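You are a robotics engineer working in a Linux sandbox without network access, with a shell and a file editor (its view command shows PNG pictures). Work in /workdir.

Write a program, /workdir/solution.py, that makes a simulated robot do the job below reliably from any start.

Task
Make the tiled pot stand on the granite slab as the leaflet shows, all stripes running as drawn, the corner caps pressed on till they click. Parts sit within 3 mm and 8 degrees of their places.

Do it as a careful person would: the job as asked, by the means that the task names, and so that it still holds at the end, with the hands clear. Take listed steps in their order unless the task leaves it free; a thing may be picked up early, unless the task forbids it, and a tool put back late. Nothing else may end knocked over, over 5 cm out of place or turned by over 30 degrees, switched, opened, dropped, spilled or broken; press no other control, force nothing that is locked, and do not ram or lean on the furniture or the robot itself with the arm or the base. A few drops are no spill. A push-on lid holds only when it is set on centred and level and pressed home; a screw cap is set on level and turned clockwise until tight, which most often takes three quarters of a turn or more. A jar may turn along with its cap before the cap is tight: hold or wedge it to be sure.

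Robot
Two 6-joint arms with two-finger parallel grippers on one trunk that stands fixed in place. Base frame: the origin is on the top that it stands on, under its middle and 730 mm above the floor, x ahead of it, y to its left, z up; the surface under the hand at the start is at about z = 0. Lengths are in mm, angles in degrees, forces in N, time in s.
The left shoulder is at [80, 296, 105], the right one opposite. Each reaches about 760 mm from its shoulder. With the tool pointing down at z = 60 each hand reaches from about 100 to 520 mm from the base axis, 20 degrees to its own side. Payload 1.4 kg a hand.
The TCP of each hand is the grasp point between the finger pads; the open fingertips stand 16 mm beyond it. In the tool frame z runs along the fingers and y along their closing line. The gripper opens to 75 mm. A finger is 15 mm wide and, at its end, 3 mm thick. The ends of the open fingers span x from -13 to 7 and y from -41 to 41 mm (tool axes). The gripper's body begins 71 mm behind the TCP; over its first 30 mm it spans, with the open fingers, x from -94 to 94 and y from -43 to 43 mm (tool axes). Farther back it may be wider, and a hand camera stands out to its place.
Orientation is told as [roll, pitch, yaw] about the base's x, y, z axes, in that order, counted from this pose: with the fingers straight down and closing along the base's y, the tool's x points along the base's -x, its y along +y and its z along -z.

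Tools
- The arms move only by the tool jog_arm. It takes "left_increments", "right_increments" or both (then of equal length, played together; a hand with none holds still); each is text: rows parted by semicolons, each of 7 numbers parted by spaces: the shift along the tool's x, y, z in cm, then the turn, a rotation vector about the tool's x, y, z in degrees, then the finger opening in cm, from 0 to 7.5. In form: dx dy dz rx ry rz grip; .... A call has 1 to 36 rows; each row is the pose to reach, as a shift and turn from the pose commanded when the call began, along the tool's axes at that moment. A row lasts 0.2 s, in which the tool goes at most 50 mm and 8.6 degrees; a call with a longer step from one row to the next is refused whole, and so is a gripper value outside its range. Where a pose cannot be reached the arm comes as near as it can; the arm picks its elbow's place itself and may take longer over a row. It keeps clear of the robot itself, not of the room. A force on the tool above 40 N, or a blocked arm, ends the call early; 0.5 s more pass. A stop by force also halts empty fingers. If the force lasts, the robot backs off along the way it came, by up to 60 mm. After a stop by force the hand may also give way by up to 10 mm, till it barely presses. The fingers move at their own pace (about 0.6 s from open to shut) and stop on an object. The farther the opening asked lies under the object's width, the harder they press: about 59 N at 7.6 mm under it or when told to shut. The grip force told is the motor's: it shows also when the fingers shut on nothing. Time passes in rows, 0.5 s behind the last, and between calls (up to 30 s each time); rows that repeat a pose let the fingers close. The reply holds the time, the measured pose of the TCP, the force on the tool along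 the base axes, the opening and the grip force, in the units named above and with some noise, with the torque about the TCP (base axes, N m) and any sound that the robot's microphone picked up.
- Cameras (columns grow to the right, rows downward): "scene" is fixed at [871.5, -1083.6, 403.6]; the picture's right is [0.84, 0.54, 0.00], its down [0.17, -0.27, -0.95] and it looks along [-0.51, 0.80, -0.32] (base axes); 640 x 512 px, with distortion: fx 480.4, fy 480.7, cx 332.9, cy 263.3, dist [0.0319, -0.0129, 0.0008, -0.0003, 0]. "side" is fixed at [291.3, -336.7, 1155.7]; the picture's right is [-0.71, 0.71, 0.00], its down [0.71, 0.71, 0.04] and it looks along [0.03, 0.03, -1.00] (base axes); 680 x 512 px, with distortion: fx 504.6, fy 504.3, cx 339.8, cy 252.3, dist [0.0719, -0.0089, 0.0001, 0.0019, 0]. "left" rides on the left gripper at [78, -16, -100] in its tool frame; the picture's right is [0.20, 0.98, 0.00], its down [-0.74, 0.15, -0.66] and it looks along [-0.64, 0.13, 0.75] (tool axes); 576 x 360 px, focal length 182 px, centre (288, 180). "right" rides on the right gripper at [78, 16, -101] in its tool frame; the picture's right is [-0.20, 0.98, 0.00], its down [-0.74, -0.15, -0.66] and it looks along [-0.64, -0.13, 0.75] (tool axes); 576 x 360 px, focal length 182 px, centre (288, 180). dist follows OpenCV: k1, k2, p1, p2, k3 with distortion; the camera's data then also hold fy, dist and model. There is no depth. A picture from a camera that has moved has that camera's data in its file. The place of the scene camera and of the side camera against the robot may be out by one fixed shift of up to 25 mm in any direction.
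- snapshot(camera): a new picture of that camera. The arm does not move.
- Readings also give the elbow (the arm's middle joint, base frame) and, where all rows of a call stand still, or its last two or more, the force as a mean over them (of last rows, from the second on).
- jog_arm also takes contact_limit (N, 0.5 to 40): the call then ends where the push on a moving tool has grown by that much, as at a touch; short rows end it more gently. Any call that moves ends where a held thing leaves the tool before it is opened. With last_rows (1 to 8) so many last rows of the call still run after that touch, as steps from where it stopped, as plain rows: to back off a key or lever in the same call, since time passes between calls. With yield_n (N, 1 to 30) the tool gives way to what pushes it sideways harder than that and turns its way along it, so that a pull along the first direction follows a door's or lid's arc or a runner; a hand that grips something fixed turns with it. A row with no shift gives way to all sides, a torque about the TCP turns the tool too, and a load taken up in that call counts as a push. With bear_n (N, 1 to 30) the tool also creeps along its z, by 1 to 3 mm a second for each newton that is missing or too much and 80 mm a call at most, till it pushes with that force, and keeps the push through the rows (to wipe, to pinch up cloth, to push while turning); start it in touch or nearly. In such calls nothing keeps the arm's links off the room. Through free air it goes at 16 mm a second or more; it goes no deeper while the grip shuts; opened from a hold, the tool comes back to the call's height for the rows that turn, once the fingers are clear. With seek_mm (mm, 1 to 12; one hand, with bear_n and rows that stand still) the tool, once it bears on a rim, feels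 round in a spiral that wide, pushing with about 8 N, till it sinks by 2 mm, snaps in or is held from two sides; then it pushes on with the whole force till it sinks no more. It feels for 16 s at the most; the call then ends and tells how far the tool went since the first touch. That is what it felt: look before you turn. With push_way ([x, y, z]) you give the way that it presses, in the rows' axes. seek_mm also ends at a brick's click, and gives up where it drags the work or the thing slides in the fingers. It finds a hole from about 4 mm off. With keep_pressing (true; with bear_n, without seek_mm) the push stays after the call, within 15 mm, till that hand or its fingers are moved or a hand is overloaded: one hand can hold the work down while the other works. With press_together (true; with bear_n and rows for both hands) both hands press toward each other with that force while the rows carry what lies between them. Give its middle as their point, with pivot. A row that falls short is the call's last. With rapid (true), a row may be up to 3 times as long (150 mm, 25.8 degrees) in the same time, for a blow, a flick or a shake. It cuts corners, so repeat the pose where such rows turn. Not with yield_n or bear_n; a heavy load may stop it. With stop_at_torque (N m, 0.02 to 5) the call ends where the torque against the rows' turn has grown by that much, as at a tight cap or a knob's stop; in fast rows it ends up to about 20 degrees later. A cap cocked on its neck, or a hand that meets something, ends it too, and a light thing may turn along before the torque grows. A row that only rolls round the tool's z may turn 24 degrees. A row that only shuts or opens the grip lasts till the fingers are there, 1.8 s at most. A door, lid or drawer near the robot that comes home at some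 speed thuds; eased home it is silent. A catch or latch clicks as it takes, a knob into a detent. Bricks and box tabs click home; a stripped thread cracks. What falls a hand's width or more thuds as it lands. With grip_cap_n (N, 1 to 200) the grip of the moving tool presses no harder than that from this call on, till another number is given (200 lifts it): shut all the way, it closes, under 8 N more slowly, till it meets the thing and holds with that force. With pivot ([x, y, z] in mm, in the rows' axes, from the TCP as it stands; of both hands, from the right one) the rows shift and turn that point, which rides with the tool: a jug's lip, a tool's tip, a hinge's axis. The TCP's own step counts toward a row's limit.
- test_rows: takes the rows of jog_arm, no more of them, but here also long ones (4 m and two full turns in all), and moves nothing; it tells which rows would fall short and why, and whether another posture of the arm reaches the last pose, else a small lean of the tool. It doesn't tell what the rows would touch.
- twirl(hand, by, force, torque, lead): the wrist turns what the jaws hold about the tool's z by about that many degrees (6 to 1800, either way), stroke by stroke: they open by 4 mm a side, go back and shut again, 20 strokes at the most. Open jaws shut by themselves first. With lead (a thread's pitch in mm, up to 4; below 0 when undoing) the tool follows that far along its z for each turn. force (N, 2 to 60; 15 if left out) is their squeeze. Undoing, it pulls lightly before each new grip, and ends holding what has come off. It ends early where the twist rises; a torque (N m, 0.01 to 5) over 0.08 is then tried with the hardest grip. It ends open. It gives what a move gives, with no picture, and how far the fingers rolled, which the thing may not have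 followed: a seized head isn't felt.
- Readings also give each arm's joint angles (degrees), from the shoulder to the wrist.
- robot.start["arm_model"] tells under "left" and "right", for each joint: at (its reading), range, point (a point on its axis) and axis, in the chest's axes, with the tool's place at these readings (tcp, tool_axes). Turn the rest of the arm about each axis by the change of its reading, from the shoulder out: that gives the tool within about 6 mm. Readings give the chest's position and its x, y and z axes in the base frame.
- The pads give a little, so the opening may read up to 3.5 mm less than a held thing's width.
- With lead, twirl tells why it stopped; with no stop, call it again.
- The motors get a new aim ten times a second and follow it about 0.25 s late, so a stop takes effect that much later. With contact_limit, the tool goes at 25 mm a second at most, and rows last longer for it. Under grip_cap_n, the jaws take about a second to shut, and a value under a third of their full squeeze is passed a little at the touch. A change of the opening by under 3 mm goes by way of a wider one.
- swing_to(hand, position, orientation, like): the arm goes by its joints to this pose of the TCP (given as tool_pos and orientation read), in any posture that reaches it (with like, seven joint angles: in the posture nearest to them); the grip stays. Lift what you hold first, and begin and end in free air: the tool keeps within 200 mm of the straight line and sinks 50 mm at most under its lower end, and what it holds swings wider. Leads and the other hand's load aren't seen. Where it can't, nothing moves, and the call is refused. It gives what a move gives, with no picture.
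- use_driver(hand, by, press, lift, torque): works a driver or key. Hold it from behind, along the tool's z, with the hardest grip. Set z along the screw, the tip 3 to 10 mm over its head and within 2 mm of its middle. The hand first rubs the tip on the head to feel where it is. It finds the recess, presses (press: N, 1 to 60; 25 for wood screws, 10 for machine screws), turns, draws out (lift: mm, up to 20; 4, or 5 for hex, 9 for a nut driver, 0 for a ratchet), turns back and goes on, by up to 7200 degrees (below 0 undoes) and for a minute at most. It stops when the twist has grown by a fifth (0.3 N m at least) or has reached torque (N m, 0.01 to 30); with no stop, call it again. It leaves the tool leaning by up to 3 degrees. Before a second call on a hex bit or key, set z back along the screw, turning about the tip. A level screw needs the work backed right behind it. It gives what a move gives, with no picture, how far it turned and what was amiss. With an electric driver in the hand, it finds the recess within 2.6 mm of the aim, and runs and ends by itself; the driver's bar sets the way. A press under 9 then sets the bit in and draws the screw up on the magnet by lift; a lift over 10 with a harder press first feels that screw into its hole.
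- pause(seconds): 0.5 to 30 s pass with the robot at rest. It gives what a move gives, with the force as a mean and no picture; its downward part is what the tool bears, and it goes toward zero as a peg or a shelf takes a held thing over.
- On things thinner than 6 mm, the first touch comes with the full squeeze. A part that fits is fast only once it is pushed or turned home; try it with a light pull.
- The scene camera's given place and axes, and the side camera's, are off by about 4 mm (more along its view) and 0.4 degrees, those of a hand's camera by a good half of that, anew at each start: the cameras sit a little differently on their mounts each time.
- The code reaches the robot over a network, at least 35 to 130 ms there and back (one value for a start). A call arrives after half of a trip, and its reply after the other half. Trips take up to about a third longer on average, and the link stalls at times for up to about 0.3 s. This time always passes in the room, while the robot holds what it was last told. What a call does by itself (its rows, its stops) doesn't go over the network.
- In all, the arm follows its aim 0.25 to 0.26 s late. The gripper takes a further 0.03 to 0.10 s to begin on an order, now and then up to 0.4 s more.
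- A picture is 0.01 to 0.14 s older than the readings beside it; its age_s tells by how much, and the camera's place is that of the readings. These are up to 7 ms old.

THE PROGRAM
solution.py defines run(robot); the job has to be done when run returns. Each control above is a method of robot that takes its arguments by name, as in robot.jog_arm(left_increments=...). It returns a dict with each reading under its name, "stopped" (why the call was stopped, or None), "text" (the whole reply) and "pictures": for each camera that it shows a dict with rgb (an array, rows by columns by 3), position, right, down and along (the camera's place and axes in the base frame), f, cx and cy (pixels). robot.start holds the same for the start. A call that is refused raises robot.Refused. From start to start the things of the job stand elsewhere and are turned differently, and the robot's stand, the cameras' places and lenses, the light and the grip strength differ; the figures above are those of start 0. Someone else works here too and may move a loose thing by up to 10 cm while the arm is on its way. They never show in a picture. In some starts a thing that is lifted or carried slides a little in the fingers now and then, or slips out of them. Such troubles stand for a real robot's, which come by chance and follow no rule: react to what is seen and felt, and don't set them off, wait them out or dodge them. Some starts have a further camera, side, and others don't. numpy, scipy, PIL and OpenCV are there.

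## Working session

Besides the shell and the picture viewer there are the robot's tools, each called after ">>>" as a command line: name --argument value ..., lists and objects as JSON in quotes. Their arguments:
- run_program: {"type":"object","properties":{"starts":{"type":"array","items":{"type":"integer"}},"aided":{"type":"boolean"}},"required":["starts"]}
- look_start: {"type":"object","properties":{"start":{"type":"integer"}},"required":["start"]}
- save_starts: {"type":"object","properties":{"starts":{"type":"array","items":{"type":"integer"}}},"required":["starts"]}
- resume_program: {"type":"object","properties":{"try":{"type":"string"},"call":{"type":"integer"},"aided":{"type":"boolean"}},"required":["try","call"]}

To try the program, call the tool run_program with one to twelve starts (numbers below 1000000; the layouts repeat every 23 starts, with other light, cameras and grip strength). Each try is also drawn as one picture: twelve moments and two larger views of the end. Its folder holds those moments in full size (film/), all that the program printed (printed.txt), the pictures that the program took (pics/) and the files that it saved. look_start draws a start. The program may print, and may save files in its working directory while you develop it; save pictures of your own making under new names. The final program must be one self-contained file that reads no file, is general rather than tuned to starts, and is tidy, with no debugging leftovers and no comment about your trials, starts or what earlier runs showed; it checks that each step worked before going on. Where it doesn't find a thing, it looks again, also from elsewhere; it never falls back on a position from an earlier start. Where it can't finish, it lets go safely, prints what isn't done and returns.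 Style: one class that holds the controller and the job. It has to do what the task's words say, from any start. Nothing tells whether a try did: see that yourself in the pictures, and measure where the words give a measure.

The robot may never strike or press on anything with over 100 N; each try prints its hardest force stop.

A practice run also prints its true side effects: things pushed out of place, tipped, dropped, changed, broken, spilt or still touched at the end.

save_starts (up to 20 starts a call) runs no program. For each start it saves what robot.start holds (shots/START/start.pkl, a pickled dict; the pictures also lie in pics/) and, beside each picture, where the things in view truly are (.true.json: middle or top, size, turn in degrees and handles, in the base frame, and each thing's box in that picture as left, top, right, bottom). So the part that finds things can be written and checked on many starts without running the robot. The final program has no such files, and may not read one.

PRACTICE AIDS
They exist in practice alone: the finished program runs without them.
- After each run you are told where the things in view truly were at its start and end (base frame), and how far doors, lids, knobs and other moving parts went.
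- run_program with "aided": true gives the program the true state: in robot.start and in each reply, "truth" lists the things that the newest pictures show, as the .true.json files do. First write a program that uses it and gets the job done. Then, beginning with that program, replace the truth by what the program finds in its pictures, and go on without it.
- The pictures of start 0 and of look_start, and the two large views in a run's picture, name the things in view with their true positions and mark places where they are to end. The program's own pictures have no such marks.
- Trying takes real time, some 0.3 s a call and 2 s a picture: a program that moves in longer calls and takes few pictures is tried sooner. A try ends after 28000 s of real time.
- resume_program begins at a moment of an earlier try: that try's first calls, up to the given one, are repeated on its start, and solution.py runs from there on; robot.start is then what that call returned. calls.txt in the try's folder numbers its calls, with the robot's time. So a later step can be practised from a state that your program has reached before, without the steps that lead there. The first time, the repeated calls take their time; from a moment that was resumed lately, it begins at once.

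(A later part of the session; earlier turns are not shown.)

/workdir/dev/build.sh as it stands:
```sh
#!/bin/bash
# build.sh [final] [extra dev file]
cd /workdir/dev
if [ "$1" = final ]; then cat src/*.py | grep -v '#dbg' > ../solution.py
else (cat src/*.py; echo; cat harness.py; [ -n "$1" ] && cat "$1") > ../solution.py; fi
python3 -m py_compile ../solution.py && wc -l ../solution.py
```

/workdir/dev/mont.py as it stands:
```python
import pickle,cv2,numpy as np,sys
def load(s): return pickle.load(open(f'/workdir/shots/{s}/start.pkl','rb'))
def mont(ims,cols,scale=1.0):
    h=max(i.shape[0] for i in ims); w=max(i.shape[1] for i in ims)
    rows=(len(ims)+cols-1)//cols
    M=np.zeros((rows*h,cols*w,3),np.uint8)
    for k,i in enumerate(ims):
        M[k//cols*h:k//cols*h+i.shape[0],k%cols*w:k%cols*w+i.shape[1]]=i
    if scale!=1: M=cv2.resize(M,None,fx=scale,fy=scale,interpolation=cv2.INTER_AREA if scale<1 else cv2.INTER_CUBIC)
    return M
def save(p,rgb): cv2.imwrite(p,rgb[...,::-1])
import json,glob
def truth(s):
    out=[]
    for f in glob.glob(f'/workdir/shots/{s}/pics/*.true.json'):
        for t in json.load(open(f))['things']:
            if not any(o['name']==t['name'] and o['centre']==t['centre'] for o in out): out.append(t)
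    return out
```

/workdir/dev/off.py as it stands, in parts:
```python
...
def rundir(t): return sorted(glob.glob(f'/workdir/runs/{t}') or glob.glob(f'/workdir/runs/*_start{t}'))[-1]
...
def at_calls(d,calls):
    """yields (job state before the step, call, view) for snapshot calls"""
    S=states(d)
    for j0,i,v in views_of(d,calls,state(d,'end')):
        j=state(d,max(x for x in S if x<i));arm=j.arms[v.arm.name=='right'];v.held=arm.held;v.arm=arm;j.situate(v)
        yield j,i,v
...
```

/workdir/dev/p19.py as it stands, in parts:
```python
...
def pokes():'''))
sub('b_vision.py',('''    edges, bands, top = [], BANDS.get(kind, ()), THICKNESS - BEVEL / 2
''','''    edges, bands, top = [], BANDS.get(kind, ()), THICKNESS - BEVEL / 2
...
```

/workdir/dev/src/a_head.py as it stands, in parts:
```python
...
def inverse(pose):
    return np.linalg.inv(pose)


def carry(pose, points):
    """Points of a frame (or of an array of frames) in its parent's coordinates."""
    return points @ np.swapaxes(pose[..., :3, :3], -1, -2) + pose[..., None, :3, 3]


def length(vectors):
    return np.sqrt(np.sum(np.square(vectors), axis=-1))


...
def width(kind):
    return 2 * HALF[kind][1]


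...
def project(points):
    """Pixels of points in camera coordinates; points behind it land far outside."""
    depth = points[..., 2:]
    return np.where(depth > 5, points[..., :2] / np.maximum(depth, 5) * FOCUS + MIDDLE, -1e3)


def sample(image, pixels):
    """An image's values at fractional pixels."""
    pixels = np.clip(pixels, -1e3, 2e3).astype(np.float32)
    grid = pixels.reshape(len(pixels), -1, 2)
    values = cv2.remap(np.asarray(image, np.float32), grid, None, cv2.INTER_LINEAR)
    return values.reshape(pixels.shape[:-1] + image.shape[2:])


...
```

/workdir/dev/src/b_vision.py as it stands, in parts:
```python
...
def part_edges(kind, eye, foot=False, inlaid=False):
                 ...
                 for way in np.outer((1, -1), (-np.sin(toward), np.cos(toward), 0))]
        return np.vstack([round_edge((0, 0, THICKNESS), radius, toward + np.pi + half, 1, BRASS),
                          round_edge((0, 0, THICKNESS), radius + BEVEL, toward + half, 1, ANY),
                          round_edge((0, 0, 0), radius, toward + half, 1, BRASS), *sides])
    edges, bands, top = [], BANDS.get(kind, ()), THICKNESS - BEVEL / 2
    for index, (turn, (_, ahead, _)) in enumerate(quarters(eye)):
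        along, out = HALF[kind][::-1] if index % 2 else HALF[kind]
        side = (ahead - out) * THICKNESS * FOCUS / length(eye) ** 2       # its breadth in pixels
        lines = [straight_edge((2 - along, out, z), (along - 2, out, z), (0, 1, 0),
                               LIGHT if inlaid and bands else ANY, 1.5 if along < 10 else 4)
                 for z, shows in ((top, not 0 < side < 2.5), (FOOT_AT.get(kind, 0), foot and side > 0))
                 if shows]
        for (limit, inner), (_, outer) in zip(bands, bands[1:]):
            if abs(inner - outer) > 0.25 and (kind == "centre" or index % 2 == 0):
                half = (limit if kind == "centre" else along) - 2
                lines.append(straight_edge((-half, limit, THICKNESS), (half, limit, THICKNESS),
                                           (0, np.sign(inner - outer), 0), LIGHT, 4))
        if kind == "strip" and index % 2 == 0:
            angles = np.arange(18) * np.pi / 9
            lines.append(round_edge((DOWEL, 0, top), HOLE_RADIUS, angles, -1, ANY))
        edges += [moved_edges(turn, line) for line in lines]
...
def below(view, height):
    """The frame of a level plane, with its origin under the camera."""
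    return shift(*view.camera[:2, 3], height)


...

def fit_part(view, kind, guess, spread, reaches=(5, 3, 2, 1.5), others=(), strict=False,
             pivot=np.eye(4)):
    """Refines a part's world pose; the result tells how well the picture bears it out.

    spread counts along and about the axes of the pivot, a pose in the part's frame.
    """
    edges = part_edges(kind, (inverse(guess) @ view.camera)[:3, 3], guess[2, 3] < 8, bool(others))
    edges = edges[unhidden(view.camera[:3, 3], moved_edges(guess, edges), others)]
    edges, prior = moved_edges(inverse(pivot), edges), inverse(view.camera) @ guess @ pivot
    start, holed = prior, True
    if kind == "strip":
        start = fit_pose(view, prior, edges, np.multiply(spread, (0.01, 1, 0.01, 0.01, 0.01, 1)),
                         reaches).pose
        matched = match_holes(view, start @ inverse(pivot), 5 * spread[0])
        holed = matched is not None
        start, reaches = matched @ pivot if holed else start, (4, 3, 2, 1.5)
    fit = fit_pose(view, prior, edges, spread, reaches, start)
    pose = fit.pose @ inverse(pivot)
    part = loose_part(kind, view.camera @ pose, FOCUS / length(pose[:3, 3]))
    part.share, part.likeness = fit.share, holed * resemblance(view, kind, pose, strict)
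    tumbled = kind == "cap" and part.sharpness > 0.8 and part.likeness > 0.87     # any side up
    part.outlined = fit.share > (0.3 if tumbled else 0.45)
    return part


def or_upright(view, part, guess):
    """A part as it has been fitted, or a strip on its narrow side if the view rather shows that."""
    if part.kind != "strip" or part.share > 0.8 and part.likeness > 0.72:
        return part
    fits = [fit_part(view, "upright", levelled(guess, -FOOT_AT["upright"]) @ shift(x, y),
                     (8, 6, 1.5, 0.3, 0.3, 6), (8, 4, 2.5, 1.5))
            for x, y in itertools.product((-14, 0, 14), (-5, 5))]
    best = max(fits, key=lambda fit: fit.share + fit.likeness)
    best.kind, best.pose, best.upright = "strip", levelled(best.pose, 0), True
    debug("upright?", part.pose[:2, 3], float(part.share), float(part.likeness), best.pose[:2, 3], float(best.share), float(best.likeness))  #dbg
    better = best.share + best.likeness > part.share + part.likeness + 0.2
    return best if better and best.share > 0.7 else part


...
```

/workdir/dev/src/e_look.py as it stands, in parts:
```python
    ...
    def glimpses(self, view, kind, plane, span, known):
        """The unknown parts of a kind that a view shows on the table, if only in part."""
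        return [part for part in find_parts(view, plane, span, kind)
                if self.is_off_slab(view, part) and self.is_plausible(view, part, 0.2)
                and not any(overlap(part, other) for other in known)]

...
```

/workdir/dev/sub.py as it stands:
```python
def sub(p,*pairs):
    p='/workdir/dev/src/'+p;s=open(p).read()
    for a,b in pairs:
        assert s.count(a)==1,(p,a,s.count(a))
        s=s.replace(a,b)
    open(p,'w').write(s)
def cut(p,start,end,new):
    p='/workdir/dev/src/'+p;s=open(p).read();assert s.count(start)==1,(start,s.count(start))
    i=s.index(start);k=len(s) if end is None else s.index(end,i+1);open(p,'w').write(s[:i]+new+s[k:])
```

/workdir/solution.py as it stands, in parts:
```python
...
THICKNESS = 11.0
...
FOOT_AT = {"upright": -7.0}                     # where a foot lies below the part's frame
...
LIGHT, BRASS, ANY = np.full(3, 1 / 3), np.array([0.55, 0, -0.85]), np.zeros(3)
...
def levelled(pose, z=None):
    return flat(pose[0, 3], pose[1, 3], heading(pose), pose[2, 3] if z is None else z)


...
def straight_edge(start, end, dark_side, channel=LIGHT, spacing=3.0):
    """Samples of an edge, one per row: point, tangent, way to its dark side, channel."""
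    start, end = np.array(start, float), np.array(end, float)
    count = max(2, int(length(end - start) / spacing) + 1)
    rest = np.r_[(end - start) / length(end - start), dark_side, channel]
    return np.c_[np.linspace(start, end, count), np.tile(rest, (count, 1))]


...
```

View /workdir/dev/a.png

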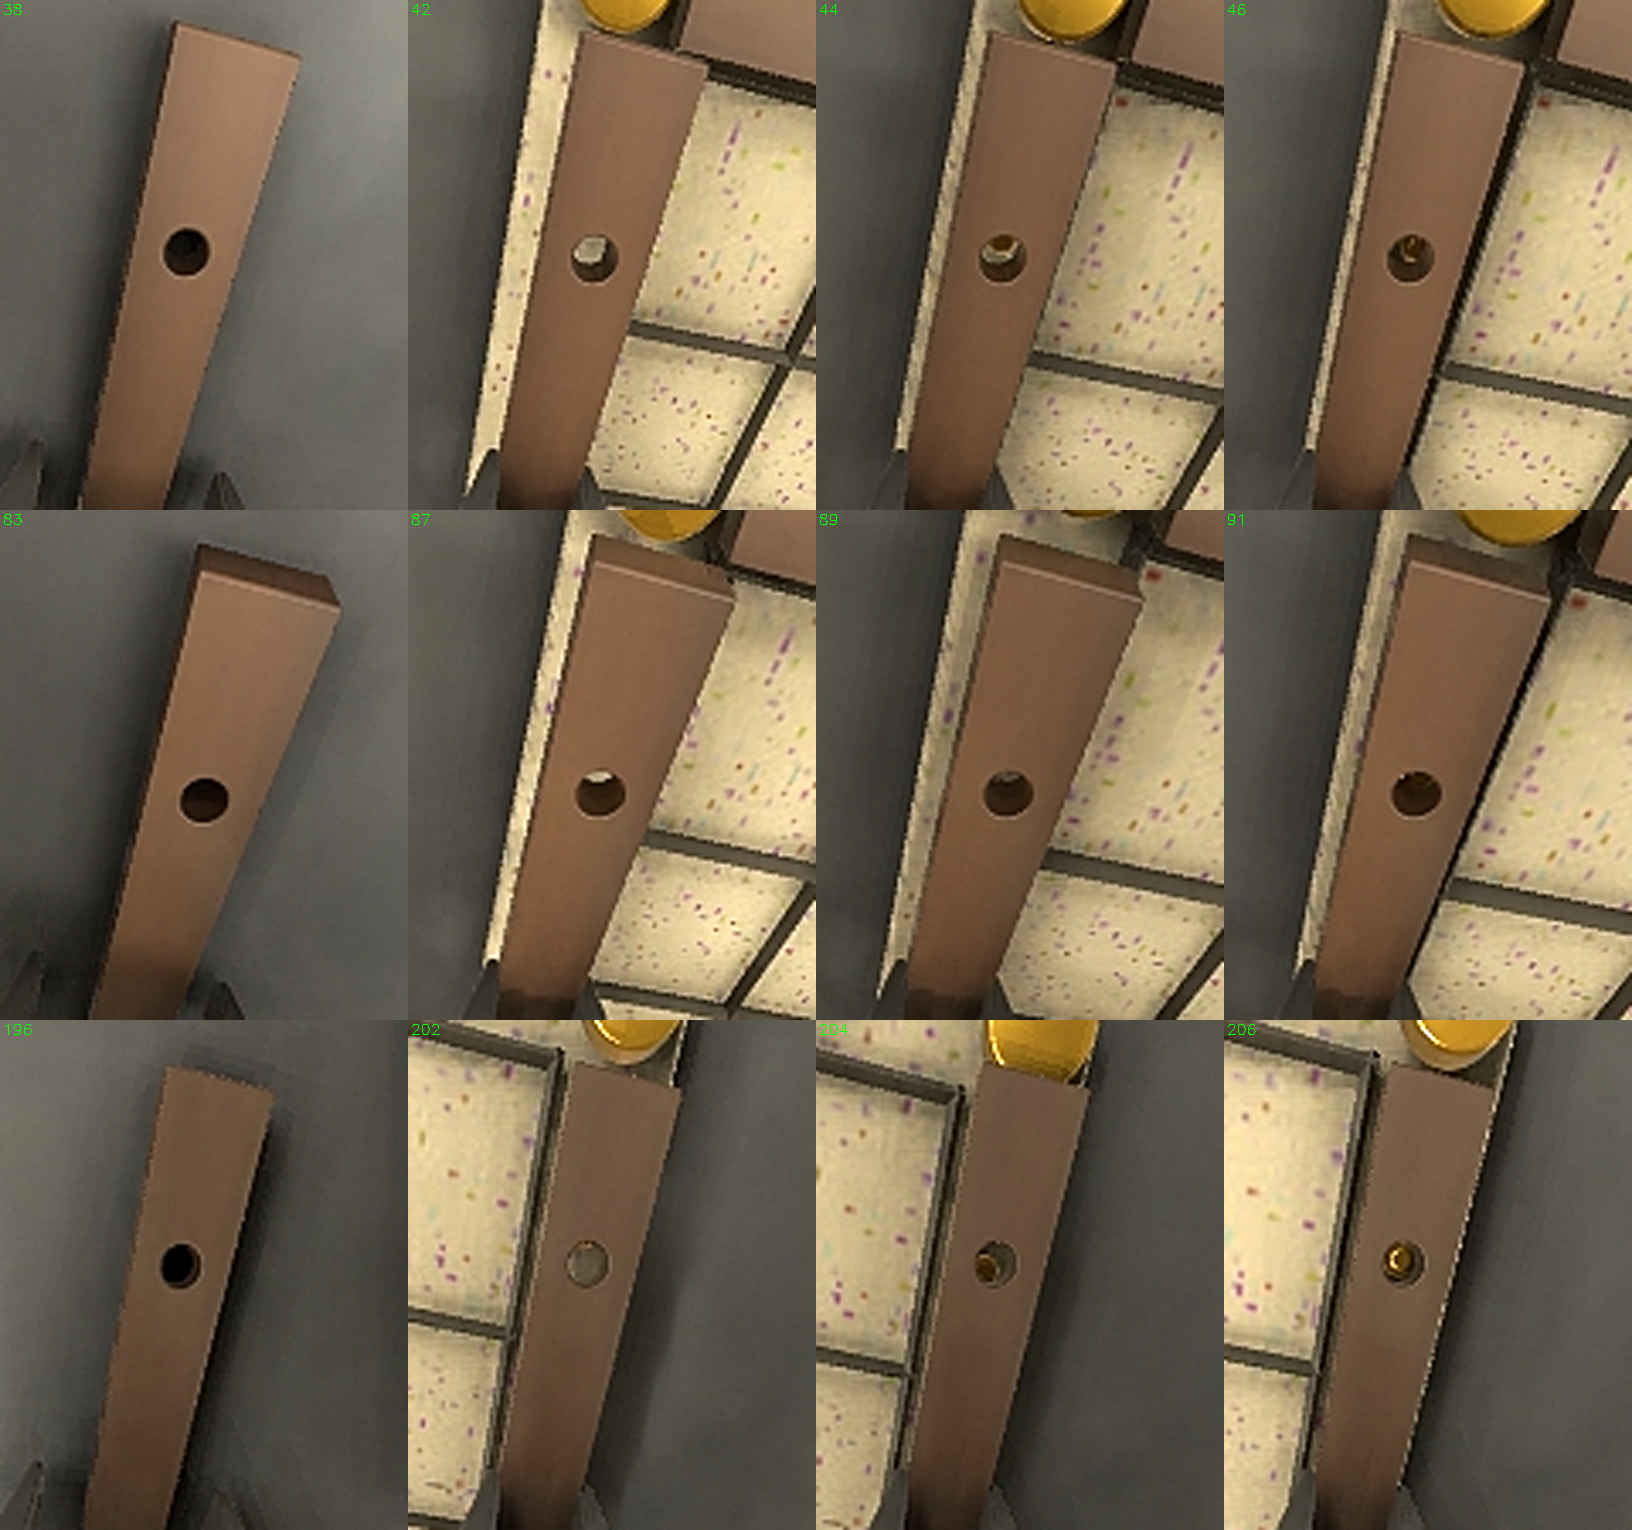

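```bash
cd /workdir/dev && cat > t127.py <<'E'
from off import *
import io,contextlib
cases=[('027_start207',[206,212]),('027_start223',[201]),('025_start235',[177,223,282]),('028_start208',[187,228,230,232,235,237,239,241,245]),('029_start208',[5,7,9,29,31]),('028_start210',range(438,552))]
_o=or_upright
def or_upright(view,part,guess):
    r=_o(view,part,guess)
    if r.upright:
        top=np.array([[(x,y,width('strip')) for y in (-2,0,2)] for x in range(-72,73,2)])
        px=project(carry(inverse(view.camera)@r.pose,top))
        c=sample(view.image,px)[sample(view.clear,px)>0.99]
        m=np.median(c,axis=0)
        dev=np.sort(length(c-m)/(length(m)+5))
        c=sample(view.image,px);ok=sample(view.clear,px)>0.99
        st=(length(c[3:]-c[:-3])/(length(c[3:]+c[:-3])/2+5)*ok[3:]*ok[:-3])
        print('   U',r.pose[:2,3].round(),'up %.2f %.2f sharp %.2f'%(r.share,r.likeness,r.sharpness),'flat0 %.2f %.2f'%(part.share,part.likeness),dev[-3].round(2),st.max().round(2),file=sys.stderr)
    return r
import off; off.or_upright=or_upright
for d,calls in cases:
    for j,i,v in at_calls(rundir(d),calls):
        print(d,i,file=sys.stderr)
        with contextlib.redirect_stdout(io.StringIO()): j.glimpses(v,'strip',below(v,0),520,[])
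E
python3 t127.py 2>&1 | grep -v heard | grep -B1 ' U ' | grep -v '^--'
```

```text
027_start207 206
   U [ 689. -468.] up 0.83 0.84 sharp 0.88 flat0 0.65 0.00 0.65 0.57
   U [ 705. -461.] up 0.78 0.84 sharp 0.81 flat0 0.66 0.64 0.65 0.54
027_start207 212
   U [ 706. -450.] up 0.80 0.75 sharp 0.82 flat0 0.66 0.00 0.64 0.53
027_start223 201
   U [ 578. -530.] up 0.90 1.00 sharp 0.35 flat0 0.83 0.00 0.47 1.32
   U [ 578. -530.] up 0.88 1.00 sharp 0.35 flat0 1.00 0.00 0.54 1.22
025_start235 177
   U [ 469. -440.] up 1.00 1.00 sharp 1.24 flat0 0.68 1.00 0.82 1.65
025_start235 223
   U [ 790. -335.] up 0.86 0.94 sharp 0.32 flat0 0.60 0.77 0.17 0.22
025_start235 282
   U [ 776. -406.] up 0.94 0.99 sharp 0.50 flat0 0.68 1.00 0.34 0.68
028_start208 187
   U [180. 148.] up 0.99 1.00 sharp 1.05 flat0 0.54 0.75 0.28 0.08
028_start208 228
   U [177. 148.] up 0.94 1.00 sharp 0.46 flat0 0.68 0.73 0.17 0.06
028_start208 230
   U [181. 150.] up 1.00 1.00 sharp 1.00 flat0 0.46 0.75 0.3 0.1
   U [ 526. -208.] up 0.85 1.00 sharp 0.32 flat0 0.60 0.80 0.18 0.23
028_start208 232
   U [181. 149.] up 0.94 1.00 sharp 1.35 flat0 0.23 0.72 1.07 0.22
028_start208 235
   U [179. 152.] up 1.00 1.00 sharp 0.66 flat0 0.45 0.81 0.15 0.07
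028_start208 237
   U [181. 153.] up 0.90 1.00 sharp 0.98 flat0 0.49 0.64 0.32 0.1
028_start208 239
   U [181. 153.] up 1.00 1.00 sharp 0.70 flat0 0.47 0.90 0.22 0.07
   U [379. 256.] up 0.96 0.93 sharp 0.42 flat0 0.96 0.72 0.85 1.7
028_start208 241
   U [182. 153.] up 0.88 0.91 sharp 1.06 flat0 0.32 0.81 0.39 0.11
028_start208 245
   U [180. 152.] up 0.99 1.00 sharp 0.82 flat0 0.47 0.69 0.16 0.05
029_start208 5
   U [180. 147.] up 0.98 1.00 sharp 1.05 flat0 0.49 0.65 0.35 0.11
029_start208 7
   U [181. 150.] up 0.82 1.00 sharp 1.32 flat0 0.39 0.66 1.0 0.2
029_start208 9
   U [178. 142.] up 0.90 0.98 sharp 1.29 flat0 0.37 0.67 1.08 0.55
028_start210 438
   U [539. -96.] up 0.84 0.89 sharp 0.51 flat0 0.49 0.83 0.11 0.05
   U [736. -85.] up 0.80 0.83 sharp 0.37 flat0 0.63 0.51 1.68 0.41
028_start210 441
   U [ 371. -138.] up 0.93 0.86 sharp 0.64 flat0 0.69 0.82 0.89 1.09
   U [534. -92.] up 1.00 1.00 sharp 0.81 flat0 0.50 0.00 0.19 0.05
   U [ 382. -126.] up 0.97 0.83 sharp 0.66 flat0 0.69 0.82 0.66 1.06
   U [ 389. -119.] up 0.91 0.88 sharp 0.68 flat0 0.58 0.68 0.62 1.01
   U [ 879. -246.] up 0.80 0.73 sharp 0.41 flat0 0.45 0.80 1.52 0.51
028_start210 444
   U [536. -95.] up 0.98 1.00 sharp 1.02 flat0 0.51 0.85 0.13 0.07
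   U [493. -64.] up 0.80 0.86 sharp 1.12 flat0 0.23 0.83 0.29 0.4
028_start210 447
   U [ 553. -105.] up 0.75 0.83 sharp 1.25 flat0 0.26 0.46 0.2 0.19
028_start210 450
   U [ 549. -229.] up 0.94 0.86 sharp 0.76 flat0 0.66 0.82 0.86 0.68
   U [ 549. -229.] up 0.94 0.86 sharp 0.76 flat0 0.63 0.67 0.86 0.68
028_start210 452
   U [535. -95.] up 0.95 1.00 sharp 0.86 flat0 0.58 0.00 0.2 0.05
   U [ 385. -127.] up 0.95 0.83 sharp 0.69 flat0 0.86 0.70 0.6 1.15
   U [ 372. -140.] up 0.93 0.85 sharp 0.66 flat0 0.64 0.69 0.85 1.04
   U [ 892. -260.] up 0.81 0.75 sharp 0.40 flat0 0.51 0.83 1.23 0.46
028_start210 455
   U [ 552. -106.] up 0.94 1.00 sharp 0.98 flat0 0.54 0.89 0.14 0.07
   U [508. -75.] up 0.88 0.90 sharp 1.11 flat0 0.48 0.89 0.28 0.34
028_start210 459
   U [535. -91.] up 1.00 1.00 sharp 0.93 flat0 0.41 0.00 0.23 0.1
028_start210 462
   U [536. -95.] up 0.97 1.00 sharp 1.06 flat0 0.31 0.90 0.09 0.05
028_start210 470
   U [536. -93.] up 0.80 1.00 sharp 0.94 flat0 0.32 0.78 0.07 0.04
028_start210 473
   U [536. -93.] up 0.88 1.00 sharp 1.05 flat0 0.39 0.81 0.1 0.05
   U [828. -37.] up 0.97 1.00 sharp 0.43 flat0 0.57 0.00 0.05 0.07
   U [823. -38.] up 0.97 1.00 sharp 0.44 flat0 0.37 0.58 0.05 0.05
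028_start210 480
   U [537. -93.] up 0.98 1.00 sharp 1.04 flat0 0.50 1.00 0.12 0.05
   U [830. -54.] up 0.84 0.97 sharp 0.45 flat0 0.50 0.71 1.01 0.34
   U [769. -68.] up 0.91 0.97 sharp 0.53 flat0 0.54 0.63 0.24 0.26
028_start210 483
   U [537. -94.] up 0.99 1.00 sharp 1.02 flat0 0.53 0.00 0.12 0.07
   U [511. -75.] up 0.88 0.89 sharp 1.08 flat0 0.51 0.99 0.27 0.38
028_start210 486
   U [538. -92.] up 0.89 0.96 sharp 1.19 flat0 0.39 0.60 0.25 0.18
028_start210 489
   U [540. -94.] up 1.00 1.00 sharp 0.53 flat0 0.45 0.90 0.07 0.04
028_start210 491
   U [769. -68.] up 0.88 0.91 sharp 0.28 flat0 0.67 0.67 1.37 0.47
   U [ 779. -109.] up 0.78 1.00 sharp 0.29 flat0 0.62 0.78 0.08 0.08
028_start210 521
   U [ 835. -218.] up 0.72 0.88 sharp 0.62 flat0 0.45 0.63 2.46 0.78
028_start210 534
   U [537. -92.] up 0.78 1.00 sharp 0.56 flat0 0.46 0.00 0.15 0.05
   U [ 388. -255.] up 0.91 0.83 sharp 0.51 flat0 0.75 0.67 0.4 0.83
   U [ 385. -125.] up 0.92 0.94 sharp 0.53 flat0 0.72 0.94 0.57 0.99
   U [ 386. -124.] up 0.94 0.95 sharp 0.54 flat0 0.73 0.94 0.61 0.9
   U [ 368. -237.] up 0.84 0.90 sharp 0.51 flat0 0.63 0.68 1.08 0.92
028_start210 537
   U [536. -91.] up 0.85 1.00 sharp 0.62 flat0 0.46 0.00 0.18 0.05
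028_start210 543
   U [ 555. -108.] up 0.74 0.83 sharp 0.65 flat0 0.45 0.00 0.21 0.18
028_start210 546
   U [537. -92.] up 1.00 0.99 sharp 0.87 flat0 0.45 0.00 0.09 0.04
028_start210 549
   U [ 571. -117.] up 0.71 0.72 sharp 1.18 flat0 0.17 0.79 0.27 0.32
   U [ 584. -127.] up 0.71 0.71 sharp 1.18 flat0 0.17 0.66 0.26 0.32
```

```bash
cd /workdir/dev && cp -r src /tmp/src_029 && cat > p20.py <<'E'
from sub import sub
sub('b_vision.py',
('''def fit_part(view, kind, guess,''','''def is_plain(view, pose):
    """Whether a view shows no hole in the upper face of a strip at this pose."""
    lines = np.array([[(x, y, THICKNESS) for y in (-1, 1)] for x in range(-72, 73, 2)])
    pixels = project(carry(inverse(view.camera) @ pose, lines))
    colours, clear = sample(view.image, pixels), sample(view.clear, pixels) > 0.99
    steps = length(colours[3:] - colours[:-3]) / (length(colours[3:] + colours[:-3]) / 2 + 5)
    return (steps * clear[3:] * clear[:-3]).max() < 0.3


def fit_part(view, kind, guess,'''),
('''    best = max(fits, key=lambda fit: fit.share + fit.likeness)
    best.kind, best.pose, best.upright = "strip", levelled(best.pose, 0), True
''','''    best = max((fit for fit in fits if fit.share > 0.7 and is_plain(view, fit.pose)),
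               key=lambda fit: fit.share + fit.likeness, default=part)
    if best.share + best.likeness < part.share + part.likeness + 0.2:
        return part
    best.kind, best.pose, best.upright = "strip", levelled(best.pose, 0), True
'''),
('''    better = best.share + best.likeness > part.share + part.likeness + 0.2
    return best if better and best.share > 0.7 else part
''','''    return best
'''),
('''        lines = [straight_edge((2 - along, out, z), (along - 2, out, z), (0, 1, 0),
                               LIGHT if inlaid and bands else ANY, 1.5 if along < 10 else 4)
                 for z, shows in ((top, not 0 < side < 2.5), (FOOT_AT.get(kind, 0), foot and side > 0))
                 if shows]
''','''        heights = ((top, not 0 < side < 2.5), (FOOT_AT.get(kind, 0), foot and side > 0))
        lines = [straight_edge((2 - along, out, z), (along - 2, out, z), (0, 1, 0),
                               LIGHT if inlaid and bands else ANY, 1.5 if along < 10 else 4)
                 for z, shows in heights if shows]
'''))
E
PYTHONPATH=. python3 p20.py; python3 t127.py 2>&1 | grep -v heard | grep -B1 ' U ' | grep -v '^--' | tr '\n' ' ' | sed 's/ 0\([0-9][0-9]_start\)/\n0\1/g' | sed 's/sharp [0-9.]* flat0 [0-9. ]*//g'; ./build.sh final; awk 'length>100' ../solution.py; ./build.sh
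```

```text
027_start223 201    U [ 606. -547.] up 0.97 0.84 
025_start235 223    U [ 790. -335.] up 0.86 0.94 
028_start208 187    U [180. 148.] up 0.99 1.00 
028_start208 228    U [177. 148.] up 0.94 1.00 
028_start208 230    U [181. 150.] up 1.00 1.00 U [ 526. -208.] up 0.85 1.00 
028_start208 232    U [181. 149.] up 0.94 1.00 
028_start208 235    U [179. 152.] up 1.00 1.00 
028_start208 237    U [181. 153.] up 0.90 1.00 
028_start208 239    U [181. 153.] up 1.00 1.00 
028_start208 241    U [182. 153.] up 0.88 0.91 
028_start208 245    U [180. 152.] up 0.99 1.00 
029_start208 5    U [180. 147.] up 0.98 1.00 
029_start208 7    U [181. 150.] up 0.82 1.00 
029_start208 9    U [178. 142.] up 0.90 0.98 
028_start210 438    U [539. -96.] up 0.84 0.89 
028_start210 441    U [534. -92.] up 1.00 1.00 
028_start210 444    U [536. -95.] up 0.98 1.00 
028_start210 447    U [ 553. -105.] up 0.75 0.83 
028_start210 452    U [535. -95.] up 0.95 1.00 
028_start210 455    U [ 552. -106.] up 0.94 1.00 
028_start210 459    U [535. -91.] up 1.00 1.00 
028_start210 462    U [536. -95.] up 0.97 1.00 
028_start210 470    U [536. -93.] up 0.80 1.00 
028_start210 473    U [536. -93.] up 0.88 1.00 U [828. -37.] up 0.97 1.00 U [823. -38.] up 0.97 1.00 
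028_start210 480    U [537. -93.] up 0.98 1.00 U [769. -68.] up 0.91 0.97 
028_start210 483    U [537. -94.] up 0.99 1.00 
028_start210 486    U [538. -92.] up 0.89 0.96 
028_start210 489    U [540. -94.] up 1.00 1.00 
028_start210 491    U [ 779. -109.] up 0.78 1.00 
028_start210 534    U [537. -92.] up 0.78 1.00 
028_start210 537    U [536. -91.] up 0.85 1.00 
028_start210 543    U [ 555. -108.] up 0.74 0.83 
028_start210 546    U [537. -92.] up 1.00 0.99 2496 ../solution.py
2599 ../solution.py
```

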